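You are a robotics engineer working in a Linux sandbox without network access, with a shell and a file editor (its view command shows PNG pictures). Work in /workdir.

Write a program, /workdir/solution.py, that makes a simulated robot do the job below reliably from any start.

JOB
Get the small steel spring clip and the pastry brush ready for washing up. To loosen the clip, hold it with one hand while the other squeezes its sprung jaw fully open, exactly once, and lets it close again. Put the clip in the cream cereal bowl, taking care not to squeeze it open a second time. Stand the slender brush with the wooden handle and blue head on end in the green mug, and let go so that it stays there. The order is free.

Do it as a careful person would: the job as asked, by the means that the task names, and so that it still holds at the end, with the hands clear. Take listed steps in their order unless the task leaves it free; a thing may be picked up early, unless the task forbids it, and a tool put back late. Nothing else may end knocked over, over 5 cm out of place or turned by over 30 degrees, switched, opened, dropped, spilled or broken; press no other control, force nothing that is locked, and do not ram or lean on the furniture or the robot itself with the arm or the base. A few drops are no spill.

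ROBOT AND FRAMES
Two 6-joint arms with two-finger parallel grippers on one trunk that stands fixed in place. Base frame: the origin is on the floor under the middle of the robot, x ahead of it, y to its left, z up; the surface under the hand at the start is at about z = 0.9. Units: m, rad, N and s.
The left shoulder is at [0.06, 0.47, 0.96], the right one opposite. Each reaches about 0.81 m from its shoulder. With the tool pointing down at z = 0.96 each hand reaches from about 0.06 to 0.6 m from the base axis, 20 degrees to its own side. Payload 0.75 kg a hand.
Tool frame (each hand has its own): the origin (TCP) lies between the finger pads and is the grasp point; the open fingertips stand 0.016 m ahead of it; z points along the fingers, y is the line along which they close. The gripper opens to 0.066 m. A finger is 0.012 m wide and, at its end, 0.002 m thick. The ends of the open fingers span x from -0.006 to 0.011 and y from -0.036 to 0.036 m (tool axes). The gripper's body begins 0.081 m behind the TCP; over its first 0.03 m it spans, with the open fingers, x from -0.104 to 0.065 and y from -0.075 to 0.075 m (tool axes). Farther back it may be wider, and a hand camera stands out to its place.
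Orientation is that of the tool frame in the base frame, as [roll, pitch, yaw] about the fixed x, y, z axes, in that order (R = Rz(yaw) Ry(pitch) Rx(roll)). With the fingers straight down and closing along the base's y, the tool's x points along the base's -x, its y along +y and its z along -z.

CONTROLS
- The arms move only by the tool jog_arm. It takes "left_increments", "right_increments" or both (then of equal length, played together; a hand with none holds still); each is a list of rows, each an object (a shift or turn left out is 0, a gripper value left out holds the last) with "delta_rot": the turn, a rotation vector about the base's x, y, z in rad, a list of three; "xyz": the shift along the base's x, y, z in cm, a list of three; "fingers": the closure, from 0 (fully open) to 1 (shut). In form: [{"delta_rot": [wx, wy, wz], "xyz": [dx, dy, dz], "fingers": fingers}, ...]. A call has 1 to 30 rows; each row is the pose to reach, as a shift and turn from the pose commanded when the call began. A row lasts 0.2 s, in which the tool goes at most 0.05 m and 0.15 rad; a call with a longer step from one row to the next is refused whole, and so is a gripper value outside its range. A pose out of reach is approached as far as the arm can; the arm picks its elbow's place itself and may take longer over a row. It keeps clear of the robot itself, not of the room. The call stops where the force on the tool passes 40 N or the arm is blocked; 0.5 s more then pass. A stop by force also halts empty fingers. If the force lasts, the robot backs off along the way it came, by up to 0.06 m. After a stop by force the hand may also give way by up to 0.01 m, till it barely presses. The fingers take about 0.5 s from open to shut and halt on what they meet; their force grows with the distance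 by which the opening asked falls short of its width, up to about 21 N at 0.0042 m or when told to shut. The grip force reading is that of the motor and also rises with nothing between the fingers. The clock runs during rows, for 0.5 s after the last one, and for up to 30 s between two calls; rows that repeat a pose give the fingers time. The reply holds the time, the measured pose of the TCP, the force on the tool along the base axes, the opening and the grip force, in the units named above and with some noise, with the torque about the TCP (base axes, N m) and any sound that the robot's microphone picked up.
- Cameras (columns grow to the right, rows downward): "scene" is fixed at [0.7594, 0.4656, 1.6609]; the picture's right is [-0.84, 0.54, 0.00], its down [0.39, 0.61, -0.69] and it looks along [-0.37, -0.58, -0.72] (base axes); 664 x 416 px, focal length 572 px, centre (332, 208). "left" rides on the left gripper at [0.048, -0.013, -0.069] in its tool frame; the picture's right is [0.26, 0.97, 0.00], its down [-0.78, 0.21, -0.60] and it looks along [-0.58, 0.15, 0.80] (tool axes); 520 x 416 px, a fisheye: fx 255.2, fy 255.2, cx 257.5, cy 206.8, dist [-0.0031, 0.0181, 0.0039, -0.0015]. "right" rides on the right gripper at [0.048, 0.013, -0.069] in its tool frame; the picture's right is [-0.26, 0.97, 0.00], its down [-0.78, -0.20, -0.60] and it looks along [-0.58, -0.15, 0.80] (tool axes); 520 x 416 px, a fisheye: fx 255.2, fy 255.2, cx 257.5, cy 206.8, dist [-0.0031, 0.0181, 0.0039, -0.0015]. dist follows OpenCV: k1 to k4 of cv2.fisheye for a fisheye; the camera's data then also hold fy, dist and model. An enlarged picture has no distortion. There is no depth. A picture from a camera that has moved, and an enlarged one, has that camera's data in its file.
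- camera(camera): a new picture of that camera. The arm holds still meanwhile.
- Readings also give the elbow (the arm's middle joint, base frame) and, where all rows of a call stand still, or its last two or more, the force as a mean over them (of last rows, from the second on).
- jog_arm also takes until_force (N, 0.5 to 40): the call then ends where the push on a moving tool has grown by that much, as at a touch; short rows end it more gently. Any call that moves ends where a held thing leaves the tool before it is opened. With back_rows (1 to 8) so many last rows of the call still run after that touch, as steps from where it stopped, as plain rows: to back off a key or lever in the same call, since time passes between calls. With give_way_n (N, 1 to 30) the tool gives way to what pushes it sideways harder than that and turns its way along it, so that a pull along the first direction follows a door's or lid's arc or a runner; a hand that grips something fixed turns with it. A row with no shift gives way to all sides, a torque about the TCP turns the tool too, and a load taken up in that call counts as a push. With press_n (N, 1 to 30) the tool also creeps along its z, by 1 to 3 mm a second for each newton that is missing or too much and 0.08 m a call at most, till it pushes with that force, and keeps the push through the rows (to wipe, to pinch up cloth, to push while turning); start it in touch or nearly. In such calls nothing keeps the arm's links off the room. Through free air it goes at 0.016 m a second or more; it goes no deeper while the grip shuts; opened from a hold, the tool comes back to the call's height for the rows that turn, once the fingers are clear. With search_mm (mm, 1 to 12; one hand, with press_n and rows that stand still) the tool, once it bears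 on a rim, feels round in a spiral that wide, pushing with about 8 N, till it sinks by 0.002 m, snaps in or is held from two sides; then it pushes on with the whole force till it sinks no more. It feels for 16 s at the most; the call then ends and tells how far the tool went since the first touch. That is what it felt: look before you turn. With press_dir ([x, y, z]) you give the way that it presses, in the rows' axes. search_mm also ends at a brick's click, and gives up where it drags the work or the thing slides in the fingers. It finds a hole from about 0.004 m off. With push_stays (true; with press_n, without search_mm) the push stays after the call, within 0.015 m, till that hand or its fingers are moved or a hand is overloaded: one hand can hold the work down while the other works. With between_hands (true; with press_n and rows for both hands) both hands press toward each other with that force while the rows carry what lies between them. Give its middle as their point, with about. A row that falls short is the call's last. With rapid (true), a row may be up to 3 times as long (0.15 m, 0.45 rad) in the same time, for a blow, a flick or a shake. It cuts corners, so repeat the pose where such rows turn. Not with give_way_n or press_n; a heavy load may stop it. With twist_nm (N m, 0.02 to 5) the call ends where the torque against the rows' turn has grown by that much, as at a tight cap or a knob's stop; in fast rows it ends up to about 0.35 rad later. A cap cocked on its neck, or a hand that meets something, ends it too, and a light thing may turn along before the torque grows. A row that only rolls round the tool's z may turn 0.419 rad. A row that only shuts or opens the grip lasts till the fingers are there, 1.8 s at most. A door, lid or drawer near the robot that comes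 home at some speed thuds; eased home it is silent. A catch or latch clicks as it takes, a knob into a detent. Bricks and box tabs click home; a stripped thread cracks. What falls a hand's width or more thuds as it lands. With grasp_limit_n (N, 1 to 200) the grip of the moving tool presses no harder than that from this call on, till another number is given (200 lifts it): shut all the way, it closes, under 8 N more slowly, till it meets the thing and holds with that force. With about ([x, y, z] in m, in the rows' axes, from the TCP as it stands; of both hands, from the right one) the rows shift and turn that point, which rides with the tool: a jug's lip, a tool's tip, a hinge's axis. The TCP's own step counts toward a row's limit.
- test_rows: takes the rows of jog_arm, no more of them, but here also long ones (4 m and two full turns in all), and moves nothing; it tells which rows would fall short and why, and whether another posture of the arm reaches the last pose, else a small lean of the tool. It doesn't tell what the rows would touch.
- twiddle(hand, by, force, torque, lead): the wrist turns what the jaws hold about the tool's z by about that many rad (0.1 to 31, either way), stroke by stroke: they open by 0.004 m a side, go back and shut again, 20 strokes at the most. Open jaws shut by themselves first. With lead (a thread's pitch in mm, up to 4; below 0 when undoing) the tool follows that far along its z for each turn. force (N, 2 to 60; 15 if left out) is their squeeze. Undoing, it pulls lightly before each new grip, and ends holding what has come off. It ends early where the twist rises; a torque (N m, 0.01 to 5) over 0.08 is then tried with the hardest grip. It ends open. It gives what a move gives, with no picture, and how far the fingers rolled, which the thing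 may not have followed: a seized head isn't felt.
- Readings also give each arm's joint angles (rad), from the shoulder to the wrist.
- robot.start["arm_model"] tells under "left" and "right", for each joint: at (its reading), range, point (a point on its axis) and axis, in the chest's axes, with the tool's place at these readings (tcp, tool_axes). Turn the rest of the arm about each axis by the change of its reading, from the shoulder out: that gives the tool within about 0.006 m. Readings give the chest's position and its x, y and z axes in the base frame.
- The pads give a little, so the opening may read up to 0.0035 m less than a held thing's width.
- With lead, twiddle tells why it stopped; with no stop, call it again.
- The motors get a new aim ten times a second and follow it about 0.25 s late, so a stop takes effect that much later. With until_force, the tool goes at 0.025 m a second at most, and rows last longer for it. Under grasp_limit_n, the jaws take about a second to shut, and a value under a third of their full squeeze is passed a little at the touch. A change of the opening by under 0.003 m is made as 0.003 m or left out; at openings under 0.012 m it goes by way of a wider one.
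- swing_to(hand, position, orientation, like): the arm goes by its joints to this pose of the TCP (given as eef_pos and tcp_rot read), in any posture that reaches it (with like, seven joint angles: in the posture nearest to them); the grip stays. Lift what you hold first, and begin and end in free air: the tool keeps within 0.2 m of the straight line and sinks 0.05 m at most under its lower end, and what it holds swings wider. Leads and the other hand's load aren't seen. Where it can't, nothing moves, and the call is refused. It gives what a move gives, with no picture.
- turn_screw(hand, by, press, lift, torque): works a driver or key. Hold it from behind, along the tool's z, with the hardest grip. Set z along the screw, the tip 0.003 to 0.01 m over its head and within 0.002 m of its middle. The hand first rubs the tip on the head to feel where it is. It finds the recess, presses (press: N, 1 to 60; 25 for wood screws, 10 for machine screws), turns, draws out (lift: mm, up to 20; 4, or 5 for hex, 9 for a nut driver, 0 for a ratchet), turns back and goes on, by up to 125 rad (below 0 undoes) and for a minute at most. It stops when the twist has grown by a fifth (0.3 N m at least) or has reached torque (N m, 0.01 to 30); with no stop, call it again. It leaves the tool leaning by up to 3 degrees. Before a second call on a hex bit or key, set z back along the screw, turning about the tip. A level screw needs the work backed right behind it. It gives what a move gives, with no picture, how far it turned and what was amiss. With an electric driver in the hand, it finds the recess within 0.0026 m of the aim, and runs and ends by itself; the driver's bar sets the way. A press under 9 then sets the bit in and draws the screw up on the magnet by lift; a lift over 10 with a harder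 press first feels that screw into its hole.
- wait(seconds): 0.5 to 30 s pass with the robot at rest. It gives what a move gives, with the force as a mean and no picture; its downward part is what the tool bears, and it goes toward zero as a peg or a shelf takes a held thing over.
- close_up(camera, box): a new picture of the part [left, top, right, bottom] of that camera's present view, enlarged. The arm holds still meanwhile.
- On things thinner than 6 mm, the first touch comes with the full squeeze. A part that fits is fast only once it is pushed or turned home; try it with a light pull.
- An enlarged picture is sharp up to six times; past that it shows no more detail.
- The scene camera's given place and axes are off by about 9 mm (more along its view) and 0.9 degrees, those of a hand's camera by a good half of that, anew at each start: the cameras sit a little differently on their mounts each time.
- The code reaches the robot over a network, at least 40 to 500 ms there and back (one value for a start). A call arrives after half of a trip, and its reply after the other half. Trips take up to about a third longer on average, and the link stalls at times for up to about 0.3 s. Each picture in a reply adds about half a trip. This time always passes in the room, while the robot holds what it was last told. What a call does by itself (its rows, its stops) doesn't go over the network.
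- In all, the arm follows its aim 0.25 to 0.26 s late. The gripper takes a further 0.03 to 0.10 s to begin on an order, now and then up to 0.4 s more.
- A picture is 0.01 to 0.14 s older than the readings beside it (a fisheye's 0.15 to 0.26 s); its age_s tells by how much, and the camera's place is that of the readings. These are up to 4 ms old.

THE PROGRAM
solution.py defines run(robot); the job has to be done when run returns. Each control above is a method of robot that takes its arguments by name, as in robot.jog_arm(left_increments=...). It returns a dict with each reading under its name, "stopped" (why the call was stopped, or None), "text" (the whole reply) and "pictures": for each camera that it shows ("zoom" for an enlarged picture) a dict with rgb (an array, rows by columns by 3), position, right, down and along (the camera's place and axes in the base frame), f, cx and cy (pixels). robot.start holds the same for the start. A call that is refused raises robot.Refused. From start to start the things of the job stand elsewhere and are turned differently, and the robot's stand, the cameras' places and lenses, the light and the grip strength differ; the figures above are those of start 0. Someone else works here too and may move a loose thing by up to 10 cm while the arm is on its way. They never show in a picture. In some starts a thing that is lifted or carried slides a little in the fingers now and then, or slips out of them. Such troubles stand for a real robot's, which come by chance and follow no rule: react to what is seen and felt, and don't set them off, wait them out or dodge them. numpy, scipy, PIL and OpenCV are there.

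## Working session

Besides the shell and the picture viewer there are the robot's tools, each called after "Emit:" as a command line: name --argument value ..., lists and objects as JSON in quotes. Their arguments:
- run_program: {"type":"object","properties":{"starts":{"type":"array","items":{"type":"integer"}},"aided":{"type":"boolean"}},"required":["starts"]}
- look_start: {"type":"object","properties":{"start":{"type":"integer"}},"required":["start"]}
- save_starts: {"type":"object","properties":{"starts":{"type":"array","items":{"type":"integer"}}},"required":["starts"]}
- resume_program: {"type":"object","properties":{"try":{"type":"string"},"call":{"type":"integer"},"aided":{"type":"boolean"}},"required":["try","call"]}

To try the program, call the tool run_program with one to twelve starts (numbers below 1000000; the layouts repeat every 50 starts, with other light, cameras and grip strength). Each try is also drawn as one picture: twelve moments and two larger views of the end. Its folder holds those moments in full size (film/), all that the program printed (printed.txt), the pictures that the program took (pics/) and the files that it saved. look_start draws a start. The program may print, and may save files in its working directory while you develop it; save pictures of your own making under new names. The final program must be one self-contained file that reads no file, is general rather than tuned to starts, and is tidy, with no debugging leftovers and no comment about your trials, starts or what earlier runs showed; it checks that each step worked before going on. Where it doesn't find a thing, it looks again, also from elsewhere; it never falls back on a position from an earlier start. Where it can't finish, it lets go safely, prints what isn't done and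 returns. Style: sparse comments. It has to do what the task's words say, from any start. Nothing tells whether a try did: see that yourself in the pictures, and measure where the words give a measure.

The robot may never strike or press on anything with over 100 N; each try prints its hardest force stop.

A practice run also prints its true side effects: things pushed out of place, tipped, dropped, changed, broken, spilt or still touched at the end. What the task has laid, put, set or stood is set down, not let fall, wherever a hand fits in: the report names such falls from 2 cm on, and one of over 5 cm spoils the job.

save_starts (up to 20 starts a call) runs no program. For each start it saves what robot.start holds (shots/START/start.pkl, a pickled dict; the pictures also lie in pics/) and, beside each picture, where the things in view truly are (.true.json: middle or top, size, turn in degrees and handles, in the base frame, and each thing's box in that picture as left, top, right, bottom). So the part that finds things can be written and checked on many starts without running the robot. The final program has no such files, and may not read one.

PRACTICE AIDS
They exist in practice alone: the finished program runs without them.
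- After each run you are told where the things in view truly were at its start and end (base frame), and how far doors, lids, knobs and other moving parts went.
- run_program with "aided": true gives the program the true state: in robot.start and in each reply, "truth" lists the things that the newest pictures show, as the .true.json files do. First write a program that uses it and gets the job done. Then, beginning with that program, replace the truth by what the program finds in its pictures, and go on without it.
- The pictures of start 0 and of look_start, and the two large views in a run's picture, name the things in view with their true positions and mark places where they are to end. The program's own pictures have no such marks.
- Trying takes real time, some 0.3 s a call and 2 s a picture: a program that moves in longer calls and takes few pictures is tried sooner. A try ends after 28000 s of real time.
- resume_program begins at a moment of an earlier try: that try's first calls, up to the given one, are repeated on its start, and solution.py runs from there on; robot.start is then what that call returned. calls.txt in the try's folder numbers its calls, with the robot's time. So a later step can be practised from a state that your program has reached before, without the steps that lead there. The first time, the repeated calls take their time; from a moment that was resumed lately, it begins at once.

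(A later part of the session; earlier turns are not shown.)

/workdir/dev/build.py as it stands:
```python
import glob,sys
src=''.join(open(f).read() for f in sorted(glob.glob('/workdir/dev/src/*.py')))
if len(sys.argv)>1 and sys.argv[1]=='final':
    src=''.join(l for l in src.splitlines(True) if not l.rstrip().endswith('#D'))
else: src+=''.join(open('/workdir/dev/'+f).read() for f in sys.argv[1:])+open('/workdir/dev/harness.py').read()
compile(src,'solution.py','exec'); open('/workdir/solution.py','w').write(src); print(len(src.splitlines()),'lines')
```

```bash
cd /workdir/dev; ls; cat src/b_view.py; diff <(python build.py final >/dev/null 2>&1; cat ../solution.py) final_026.py; cp final_026.py ../solution.py
```

```text
V.pkl
allv.pkl
allv.py
b61.py
ba0.py
ba1.py
bcmp.py
bev.py
bev_new.pkl
bev_old.pkl
bset.pkl
bset.py
build.py
bw.py
cl.py
dr.py
e1.py
ed.py
ends.png
ends.py
err1.pkl
err1.py
err2.py
err3.py
evall.py
evs.py
exp1.py
exp2.py
exp3.py
exp4.py
exp5.py
fake.py
fc.pkl
fc.py
final_024.py
final_026.py
fing.py
fp.py
fr.py
fs.py
harness.py
hc.pkl
hc.py
hc0.py
hd.py
jaw.py
jl.py
lib.py
m0.png
m1.png
m36.py
mon.py
mounts.pkl
mt.pkl
mt.py
mt0.py
n.sh
near.pkl
near.py
near2.py
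near3.py
o0.txt
o1.txt
ob.py
pd.py
pics.py
show.py
side.py
slip.py
src
src_bak1
src_bak2
src_bak3
src_bak4
src_bak5
src_bak6
sv.pkl
sv.py
sv2.py
t.py
t1.txt
t2.py
t2.txt
t215.py
t215b.py
t3.py
t36.py
t36b.py
t36c.py
t4.py
t5.py
t6.py
t7.py
tl.py
tl2.py
tl3.py
tplan.py
tplan2.py
truth.py
v.png
v1.png
v2.png
v_bowl.png
v_brush.png
viz.py
wirefit.py


# ---------------------------------------------------------------- pictures

def sample(image, uv, border=cv2.BORDER_CONSTANT):
    """Bilinear values of an image at an array of pixel positions."""
    flat = np.asarray(uv, np.float32).reshape(-1, 2)
    count = len(flat)
    flat = np.pad(flat, ((0, -count % 512), (0, 0))).reshape(-1, 512, 2)
    values = cv2.remap(image, flat, None, cv2.INTER_LINEAR, borderMode=border)
    return values.reshape((-1,) + image.shape[2:])[:count].reshape(uv.shape[:-1] + image.shape[2:])


class View:
    """A picture and its camera; a hand's view also knows the tool's pose."""

    def __init__(self, picture):
        self.rgb = np.ascontiguousarray(picture["rgb"], np.uint8)
        self.height, self.width = self.rgb.shape[:2]
        axes = np.c_[picture["right"], picture["down"], picture["along"]]
        self.camera = pose(Rotation.from_matrix(axes).as_matrix(), picture["position"])
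        self.f = float(picture["f"])
        self.centre = np.array([picture["cx"], picture["cy"]], float) - 0.5
        self.dist = picture["dist"] if picture.get("model") == "fisheye" else None
        self.tool = None
        self.free = np.ones(self.rgb.shape[:2], np.float32)
        if self.dist is not None:
            rows, cols = np.indices(self.free.shape)
            self.free[np.hypot(cols - self.centre[0], rows - self.centre[1]) > 1.03 * self.f] = 0
        self._slopes = self._tints = None

    def _bent(self, angle):
        return angle * (1 + np.polyval(np.r_[self.dist[::-1], 0], angle ** 2))

    def project(self, points, camera=None):
        camera = self.camera if camera is None else camera
        d = (np.asarray(points) - camera[:3, 3]) @ camera[:3, :3]
        if self.dist is None:
            return self.centre + self.f * d[..., :2] / np.maximum(d[..., 2:], 1e-3)
        r = np.linalg.norm(d[..., :2], axis=-1, keepdims=True) + 1e-12
        return self.centre + self.f * d[..., :2] / r * self._bent(np.minimum(np.arctan2(r, d[..., 2:]), 1.6))

    def rays(self, uv):
        d = (np.asarray(uv, float) - self.centre) / self.f
        if self.dist is None:
            return unit(np.concatenate([d, np.ones_like(d[..., :1])], -1)) @ self.camera[:3, :3].T
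        r = np.linalg.norm(d, axis=-1, keepdims=True) + 1e-12
        angles = np.linspace(0, 1.5, 300)
        angle = np.interp(r, self._bent(angles), angles)
        return np.concatenate([d / r * np.sin(angle), np.cos(angle)], -1) @ self.camera[:3, :3].T

    def on_plane(self, uv, z):
        rays = self.rays(uv)
        return self.camera[:3, 3] + rays * (z - self.camera[2, 3]) / np.minimum(rays[..., 2:], -0.05)

    def grounded(self, T):
        """A pose seen from afar, moved along the line of sight onto the counter."""
        ray = T[:3, 3] - self.camera[:3, 3]
        return shifted(T, ray * (TABLE - T[2, 3]) / ray[2])

    def scale(self, point):
        """Pixels per metre at a point."""
        d = np.asarray(point) - self.camera[:3, 3]
        depth = np.linalg.norm(d, axis=-1) if self.dist is not None else d @ self.camera[:3, 2]
        return self.f / np.maximum(depth, 0.01)

    def sees(self, points):
        return sample(self.free, self.project(points)) > 0.99

    def slopes(self):
        """The brightness gradient, in units of what stands out from the grain."""
        if self._slopes is None:
            grey = np.sqrt(cv2.cvtColor(self.rgb.astype(np.float32), cv2.COLOR_RGB2GRAY) + 12)
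            grey = cv2.GaussianBlur(grey, (0, 0), 0.6)
            g = np.dstack([cv2.Scharr(grey, cv2.CV_32F, 1, 0), cv2.Scharr(grey, cv2.CV_32F, 0, 1)]) / 32
            self._slopes = g / np.float32(0.09 + 2.0 * np.median(np.abs(g)))
        return self._slopes

    def tints(self):
        """How cream, green, blue and wooden each pixel is; differences hardly depend on the colour cast."""
        if self._tints is None:
            red, green, blue = cv2.split(self.rgb.astype(np.float32))
            burnt = (1.75 * green - 0.75 * blue - red).clip(0) * ((red - 238) / 12).clip(0, 1)  # red beyond the range
            logs = np.log(cv2.GaussianBlur(np.dstack([red, green - burnt, (blue - burnt).clip(0)]), (0, 0), 0.7) + 10)
            mix = np.float32([[0.6, 0.8, -0.5], [-1.2, 1.5, -0.3], [-0.7, 0, 0.7], [1.2, -0.2, -1.0]])
            self._tints = logs @ mix.T / np.float32(0.2)
        return self._tints


def settle(view, T, match, pivot, reaches, freedom):
    """Pulls a model onto the picture; freedom is the covariance of its turn about the pivot and its shift."""
    stiffness, moved = np.linalg.inv(freedom), np.zeros(6)
    for reach in reaches:
        hinge = apply(T, pivot)
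        reach = max(2.0, reach * view.scale(hinge))
        points, n, s, response = match(T, reach)
        best = np.argmax(response * (1 - 0.35 * (s / reach) ** 2), 1)
        offset, strength, uv = s[best], response[np.arange(len(best)), best].clip(0, 1), view.project(points)
        G = np.stack([((view.project(points + 1e-4 * e) - uv) * n).sum(1) / 1e-4 for e in np.eye(3)], 1)
        J, x = np.c_[np.cross(points - hinge, G), G], np.zeros(6)
        for k in range(6):
            w = strength ** 2 / (1 + ((offset - J @ x) / max(0.8, reach * 0.7 ** k)) ** 2) / max(1.0, 0.3 * reach) ** 2
            x = np.linalg.solve(J.T @ (J * w[:, None]) + stiffness, J.T @ (w * offset) - stiffness @ moved)
        moved += x
        T = pose(rot(x[:3]), hinge + x[3:] - rot(x[:3]) @ hinge) @ T
    return T


def leeway(turn, shift):
    return np.diag(np.r_[np.ones(3) * turn, np.ones(3) * shift]) ** 2


def lattice(view, place, shift, step, depths):
    """Places around one, spaced finely across the line of sight."""
    ray = unit(place - view.camera[:3, 3])
    a, across = unit(np.cross(ray, view.camera[:3, 0])), np.arange(-shift, shift + 1e-6, step)
    return place + np.stack(np.meshgrid(across, across, depths), -1).reshape(-1, 3) @ [a, np.cross(ray, a), ray]


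def peaks(chart, cells, least):
    """The places on the counter where a chart is highest within so many cells, the highest first."""
    highest = (chart == ndimage.maximum_filter(chart, cells)) & (chart > least)
    return GRID[highest][np.argsort(-chart[highest])]


def frame(view, points, margin, camera=None):
    """A box of a camera's picture around points."""
    padded = np.reshape(points, (-1, 1, 3)) + margin * np.r_[np.eye(3), -np.eye(3)]
    uv = view.project(padded.reshape(-1, 3), camera)
    size = np.array([view.width, view.height])
    low, high = np.clip(uv.min(0), 0, size), np.clip(uv.max(0), 0, size)
    half = np.clip((high - low) / 2, 45, 190)
    half = np.maximum(half, 0.6 * half.max())
    middle = np.clip((low + high) / 2, half, size - half)
    return [int(v) for v in np.r_[middle - half, middle + half]]
253,255c253
<             red, green, blue = cv2.split(self.rgb.astype(np.float32))
<             burnt = (1.75 * green - 0.75 * blue - red).clip(0) * ((red - 238) / 12).clip(0, 1)  # red beyond the range
<             logs = np.log(cv2.GaussianBlur(np.dstack([red, green - burnt, (blue - burnt).clip(0)]), (0, 0), 0.7) + 10)
---
>             logs = np.log(cv2.GaussianBlur(self.rgb.astype(np.float32), (0, 0), 0.7) + 10)
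```

```bash
cd /workdir/dev; cat src/f_solid.py; cat evall.py; cat bev.py; cat bcmp.py
```

```text
# ------------------------------------------- seeing the bowl, the mug and the brush
# A vessel's frame stands under its middle. The brush's lies at the bristles' end, x pointing out, y across.

CREAM, GREEN, BLUE, WOOD = range(4)
BOWL = np.array([[33, 0], [33, 5], [46, 12], [57, 23], [66, 36], [72, 51], [75, 66.5]]) / 1000  # radius, height
MUG = np.array([[34, 0], [37.5, 3], [38.1, 8], [39.2, 94]]) / 1000
BRUSH = np.array([[-197, 8.8, 3.7], [-160, 8.2, 3.7], [-120, 8.3, 3.7], [-90, 9.8, 3.7], [-61, 12.9, 3.7],
                  [-60, 17.3, 5.5], [0, 17.8, 4.5]]) / 1000  # place, half width, half thickness


def silhouette(profile, eye, count):
    """Evenly spread points of a convex vessel's outline, and their outward normals."""
    cloud = np.concatenate([ring(r, z, np.arange(72) * np.pi / 36) for r, z in profile])
    along = unit(cloud.mean(0) - eye)
    across = unit(np.cross(along, [1.0, 0.01, 0.0]))
    flat = (cloud - eye) @ np.c_[across, np.cross(along, across)] / ((cloud - eye) @ along)[:, None]
    hull = cv2.convexHull(np.float32(1000 * flat), returnPoints=False)[:, 0]
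    hull = np.r_[hull, hull[0]]
    run = np.r_[0, np.cumsum(np.linalg.norm(np.diff(flat[hull], axis=0), axis=1))]
    at = np.arange(count) * run[-1] / count
    points = np.stack([np.interp(at, run, c) for c in cloud[hull].T], 1)
    out = unit(np.cross(np.roll(points, 1, 0) - np.roll(points, -1, 0), points - eye))
    return points, out * np.sign(np.sum(out * (points - cloud.mean(0))))


def bowl_outline(eye):
    return silhouette(BOWL, eye, 72) + (np.full(72, CREAM),)


def mug_outline(eye):
    points, out = silhouette(MUG, eye, 64)
    side = points[:, 2] < MUG[-1, 1] - 0.003
    lip = ring(0.0375, 0.095, heading(eye) + np.linspace(-1.25, 1.25, 22))
    inward = unit(np.cross(np.cross(UP, lip), lip - eye))
    return np.r_[points[side], lip], np.r_[out[side], inward], np.full(side.sum() + len(lip), GREEN)


def brush_outline(eye):
    x = np.tile(np.r_[np.arange(-0.192, -0.064, 0.008), np.arange(-0.054, -0.006, 0.007)], 2)
    axis = x[:, None] * [1.0, 0, 0]
    out = unit(np.cross([1.0, 0, 0], eye - axis)) * np.repeat([1, -1], len(x) // 2)[:, None]
    half = np.stack([0 * x] + [np.interp(x, BRUSH[:, 0], BRUSH[:, k]) for k in (1, 2)], 1)
    points = axis + np.tanh(6 * out) * (half - 0.0035).clip(0) + 0.0035 * out
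    facing, t = np.sign(eye), np.linspace(-1, 1, 7)[:, None]
    edge_on = abs(eye[1]) > 3 * abs(eye[2])
    row = t * [0, 0, 0.0035] + facing * [0, 0.017, 0] if edge_on else t * [0, 0.012, 0] + facing * [0, 0, 0.004]
    cap = ring(1.0, 0.0, np.pi + np.linspace(-0.9, 0.9, 9) * abs(unit(eye)[2]))
    points = np.r_[points, [-0.0015, 0, 0] - facing[0] * row, [-0.0595, 0, 0] + row[1:-1:2],
                   [-0.1975, 0, 0] + 0.0085 * cap]
    out = np.r_[out, [[1.0, 0, 0]] * 7, [[-1.0, 0, 0]] * 3, cap]
    return points, out, np.where(points[:, 0] > -0.061, BLUE, WOOD)


def around(chart, radius):
    """For each cell of the counter, a chart's values on a circle about it."""
    shifts = np.rint(ring(radius / CELL, 0, np.arange(24) * np.pi / 12)[:, :2]).astype(int)
    return np.array([np.roll(chart, shift, (0, 1)) for shift in shifts])


class Solid:
    """A thing known by its outline, inside which a tint is stronger than outside."""

    def __init__(self, outline, tint, anchor, radii, bounds, sure):
        self.outline, self.tint, self.anchor, self.radii = outline, tint, np.array(anchor), radii
        self.bounds, self.sure = bounds, sure

    def headings(self, view, place):
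        """The orientations worth trying: for the brush, those that have wood behind the head."""
        if self.tint != BLUE:
            return [np.eye(3)]
        angles = np.radians(np.arange(0, 360, 3))
        along = place - np.linspace(0.04, 0.15, 12)[:, None, None] * ring(1, 0, angles)
        wood = sample(view.tints(), view.project(along), cv2.BORDER_REPLICATE)[..., WOOD].mean(0)
        return [rz(a) for a in angles[np.argsort(ndimage.uniform_filter1d(wood, 13, mode="wrap") - wood)[:10]]]

    def edges(self, view, T, reach):
        points, out, tints = self.outline(apply(inv(T), view.camera[:3, 3]))
        points, out = apply(T, points), out @ T[:3, :3].T
        uv, n = view.project(points), normals(view, points, unit(np.cross(out, points - view.camera[:3, 3])))
        s = np.arange(-int(2 * reach) - 4, int(2 * reach) + 5) / 2
        values = sample(view.tints(), uv[:, None] + n[:, None] * s[None, :, None], cv2.BORDER_REPLICATE)
        values = values[np.arange(len(uv)), :, tints]
        if WOOD in tints:  # the hanging hole looks more wooden than the handle
            wood = values[tints == WOOD]
            values[tints == WOOD] = wood.clip(max=np.median(np.quantile(wood, 0.8, 1)))
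        step = sum(values[:, 4 - k:len(s) - 4 - k] - values[:, 4 + k:len(s) - 4 + k] for k in (2, 3, 4)) / 3
        return points, n, s[4:-4], step * view.sees(points)[:, None], tints

    def fit(self, view, T, tilt=0.03):
        """The pose pulled onto the picture, and the share of the outline that agrees."""
        T = settle(view, T, lambda T, reach: self.edges(view, T, reach)[:4], self.bounds.mean(0),
                   (0.008, 0.005, 0.003, 0.002, 0.0015), leeway([tilt, tilt, 0.15], 0.03))
        points, _, s, step, tints = self.edges(view, T, 5)
        close = np.abs(s[np.argmax(step, 1)]) <= 1.3 + 0.0004 * view.scale(points)
        agree, seen = np.tanh(2 * step.max(1).clip(0)) * close, view.sees(points)
        shares = [agree[tints == k].sum() / np.sum(0.3 + 0.7 * seen[tints == k])
                  for k in np.unique(tints) if seen[tints == k].mean() > 0.2] or [0.0]
        return T, 0.7 * min(shares) + 0.3 * max(shares)

    def search(self, view, turns, place, shift, deep, tilt=0.03, anchor=None):
        """The best match among these orientations with the anchor near a place."""
        anchor = self.anchor if anchor is None else anchor
        places, best = lattice(view, place, shift, 0.005, [-deep, 0, deep]), (-9, None)
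        for R in turns:
            points, out, tints = self.outline((view.camera[:3, 3] - place) @ R + anchor)
            uv = [view.project(places[:, None] + (points + d * out - anchor) @ R.T) for d in (-0.004, 0.005)]
            step = np.subtract(*[sample(view.tints(), u)[:, np.arange(len(tints)), tints] for u in uv])
            scores = (np.tanh(step) * sample(view.free, uv[0]) * sample(view.free, uv[1])).mean(1)
            if scores.max() > best[0]:
                best = scores.max(), through(R, anchor, places[np.argmax(scores)])
        return self.fit(view, best[1], tilt)

    def find(self, view):
        """The thing at rest on the counter, anywhere in the picture: pose, score."""
        uv, image, (inner, outer) = view.project(GRID + self.anchor[2] * UP), view.tints()[..., self.tint], self.radii
        free, tint = sample(view.free, uv), sample(image, uv) / (1 if self.tint == CREAM else 3)
        seen, cues = around(free, inner) * around(free, outer), [np.tanh(around(tint, inner) - around(tint, outer))]
        if self.tint == CREAM:  # on a glaring counter only the rim stands out
            edge = np.tanh(sample(cv2.morphologyEx(image, cv2.MORPH_GRADIENT, np.ones((5, 5))), uv))
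            cues.append(around(edge, BOWL[-1, 0]) - (around(edge, inner) + around(edge, outer)) / 2)
        charts = [cv2.GaussianBlur((cue * seen).mean(0), (0, 0), 1.0) for cue in cues]
        places = np.concatenate([peaks(chart, 9, 0.15)[:5] for chart in charts])
        found = [self.search(view, self.headings(view, place), place, 0.4 * outer, 0.025)
                 for place in places + self.anchor[2] * UP]
        return best_of((T, score) for T, score in found if abs(T[2, 3] - TABLE) < 0.07 and self.shown(view, T) > 0.5)

    def shown(self, view, T):
        return view.sees(apply(T, self.outline(apply(inv(T), view.camera[:3, 3]))[0])).mean()

    def locate(self, view, expected):
        """The thing where it is expected, else nearby if beyond doubt: pose (or None), score."""
        found, middle = [], self.bounds.mean(0)
        if expected is not None and self.shown(view, expected) > 0.2:
            turns = [rz(a) @ expected[:3, :3] for a in ((-0.1, -0.05, 0, 0.05, 0.1) if self.tint == BLUE else [0])]
            found = [self.fit(view, expected), self.search(view, turns, apply(expected, self.anchor), 0.025, 0.015)]
            found = [(T, score) for T, score in found if score > 0.28 + 0.27 * self.shown(view, T)]
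        if best_of(found)[1] < self.sure:
            T, score = self.find(view)
            jump = None if T is None or expected is None else np.linalg.norm(apply(T - expected, middle))
            if score > self.sure and (jump is None or jump < 0.17):
                return T, score
            if self.tint == CREAM and score > 0.58 and jump is not None and jump < 0.125:
                found.append((T, score))  # there is no room for a second dish that close
        return best_of(found)


SOLIDS = {
    "bowl": Solid(bowl_outline, CREAM, [0, 0, 0.062], (0.064, 0.088),
                  ring(0.075, 0.06, np.arange(8) * np.pi / 4), 0.72),
    "mug": Solid(mug_outline, GREEN, [0, 0, 0.025], (0.015, 0.075), box([-0.03, -0.03, 0], [0.03, 0.03, 0.095]), 0.7),
    "brush": Solid(brush_outline, BLUE, [-0.03, 0, 0], (0.01, 0.04), box([-0.206, -0.015, 0], [0, 0.015, 0]), 0.72)}


def track_held_brush(view, grip):
    """The brush between the pads, where it may have swung and slid: its pose in the tool frame, score."""
    def search(slide):
        T, score = SOLIDS["brush"].search(view, turns, apply(grip, pinched), 0, 0.003, 0.01, pinched + [slide, 0, 0])
        return T, score - 10 * np.linalg.norm(apply(inv(T) @ grip, pinched)[1:])

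    pinched = apply(inv(grip), TIP / 2) * [1, 0, 0]
    turns = [ry(swing) @ grip[:3, :3] @ rz(yaw) for swing in np.linspace(-1.2, 1.2, 61) for yaw in (-0.04, 0, 0.04)]
    return best_of(map(search, np.linspace(-0.048, 0.018, 12)))
from evs import *
import os
def sviews(s):
    st=start(s); out={'scene':View(st['pictures']['scene'])}
    M=pickle.load(open('mounts.pkl','rb')) if os.path.exists('mounts.pkl') else {}
    for h in SIDE:
        v=View(st['pictures'][h])
        if (s,h) not in M: M[s,h]=fit_mount(v,h,0.0659); pickle.dump(M,open('mounts.pkl','wb'))
        v.tool=v.camera@inv(MOUNT[h]); v.camera=v.tool@M[s,h][0]; hide_fingers(v,v.tool,0.0659); out[h]=v
    return out
if __name__=='__main__':
    res=[]; ims=[]
    for s in range(50):
        P=tposes(truth(s))
        for c,v in sviews(s).items():
            for name in sys.argv[1:]:
                so=SOLIDS[name]; T,sc=so.find(v); m=so.bounds.mean(0)
                if name not in P: continue
                vis=v.sees(apply(P[name],so.outline(apply(inv(P[name]),v.camera[:3,3]))[0])).mean()
                ok=T is not None and np.linalg.norm(apply(T,m)-apply(P[name],m))<0.08
                res.append((name,c,ok,sc,vis,0 if T is None else v.scale(apply(T,m)),s))
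                if (not ok and sc>0.55) or (vis>0.95 and (not ok or sc<0.65)): ims.append(show(v,name,T,sc,'%d %s %d'%(s,ok,res[-1][5])))
    for name in sys.argv[1:]:
        for cs in (('scene',),('left','right')):
            r=[x for x in res if x[0]==name and x[1] in cs]
            print(name,cs,'vis',sum(x[4]>0.95 for x in r),'found',sum(x[4]>0.95 and x[2] and x[3]>0.65 for x in r),'any',sum(x[2] and x[3]>0.65 for x in r),'false',sorted([(round(x[3],2),int(x[5])) for x in r if not x[2]])[-6:])
    print(len(ims)); cv2.imwrite('v.png',tile([cv2.resize(i,None,fx=0.6,fy=0.6,interpolation=cv2.INTER_AREA) for i in ims[:35]],5))
from lib import *
S=SOLIDS['brush']; res=[]
for run,h,M,B,seq in pickle.load(open('bset.pkl','rb')):
    E=B; row=[]
    for k,n in enumerate(seq):
        v=View(filepic(run,n)); v.tool=v.camera@inv(MOUNT[h]); v.camera=v.tool@M; hide_fingers(v,v.tool,0.04 if k else 0.066)
        T,s=S.locate(v,E)
        if T is None: row.append(None); break
        T=at_rest('brush',T); burnt=np.mean(sample(v.rgb,v.project(apply(T,np.mgrid[-0.2:-0.12:0.004,-0.008:0.0081:0.001,0:1].reshape(3,-1).T)))[:,0]>248)
        row.append((s,np.linalg.norm(apply(T-E,BODIES['brush'][:,:3]),axis=1).max()*1e3,apply(T,GRIPS['brush'])[2]*1e3-905,burnt)); E=T
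    res.append((run,seq[0],row))
pickle.dump(res,open('bev_%s.pkl'%sys.argv[1],'wb'))
import pickle,sys,numpy as np
R=[pickle.load(open('bev_%s.pkl'%t,'rb')) for t in sys.argv[1:]]
f=lambda row:' '.join('     None       ' if r is None else '%.2f m%2.0f z%+3.0f b%1.0f'%(r[0],r[1],r[2],r[3]*9)+';' for r in row).ljust(56)
for rs in zip(*R):
    odd=any(r is None or r[0]<0.62 or (k and r[1]>9) or abs(r[2])>12 or r[3]>0.1 for x in rs for k,r in enumerate(x[2]))
    if odd: print(rs[0][0].ljust(14),rs[0][1][:3],' | '.join(f(x[2]) for x in rs))
for x in R:
    print([ (np.round(np.mean([r[2][k][:3] for r in x if len(r[2])>k and r[2][k]],0),2).tolist(), round(float(np.std([r[2][k][2] for r in x if len(r[2])>k and r[2][k]])),1)) for k in range(3)])
```

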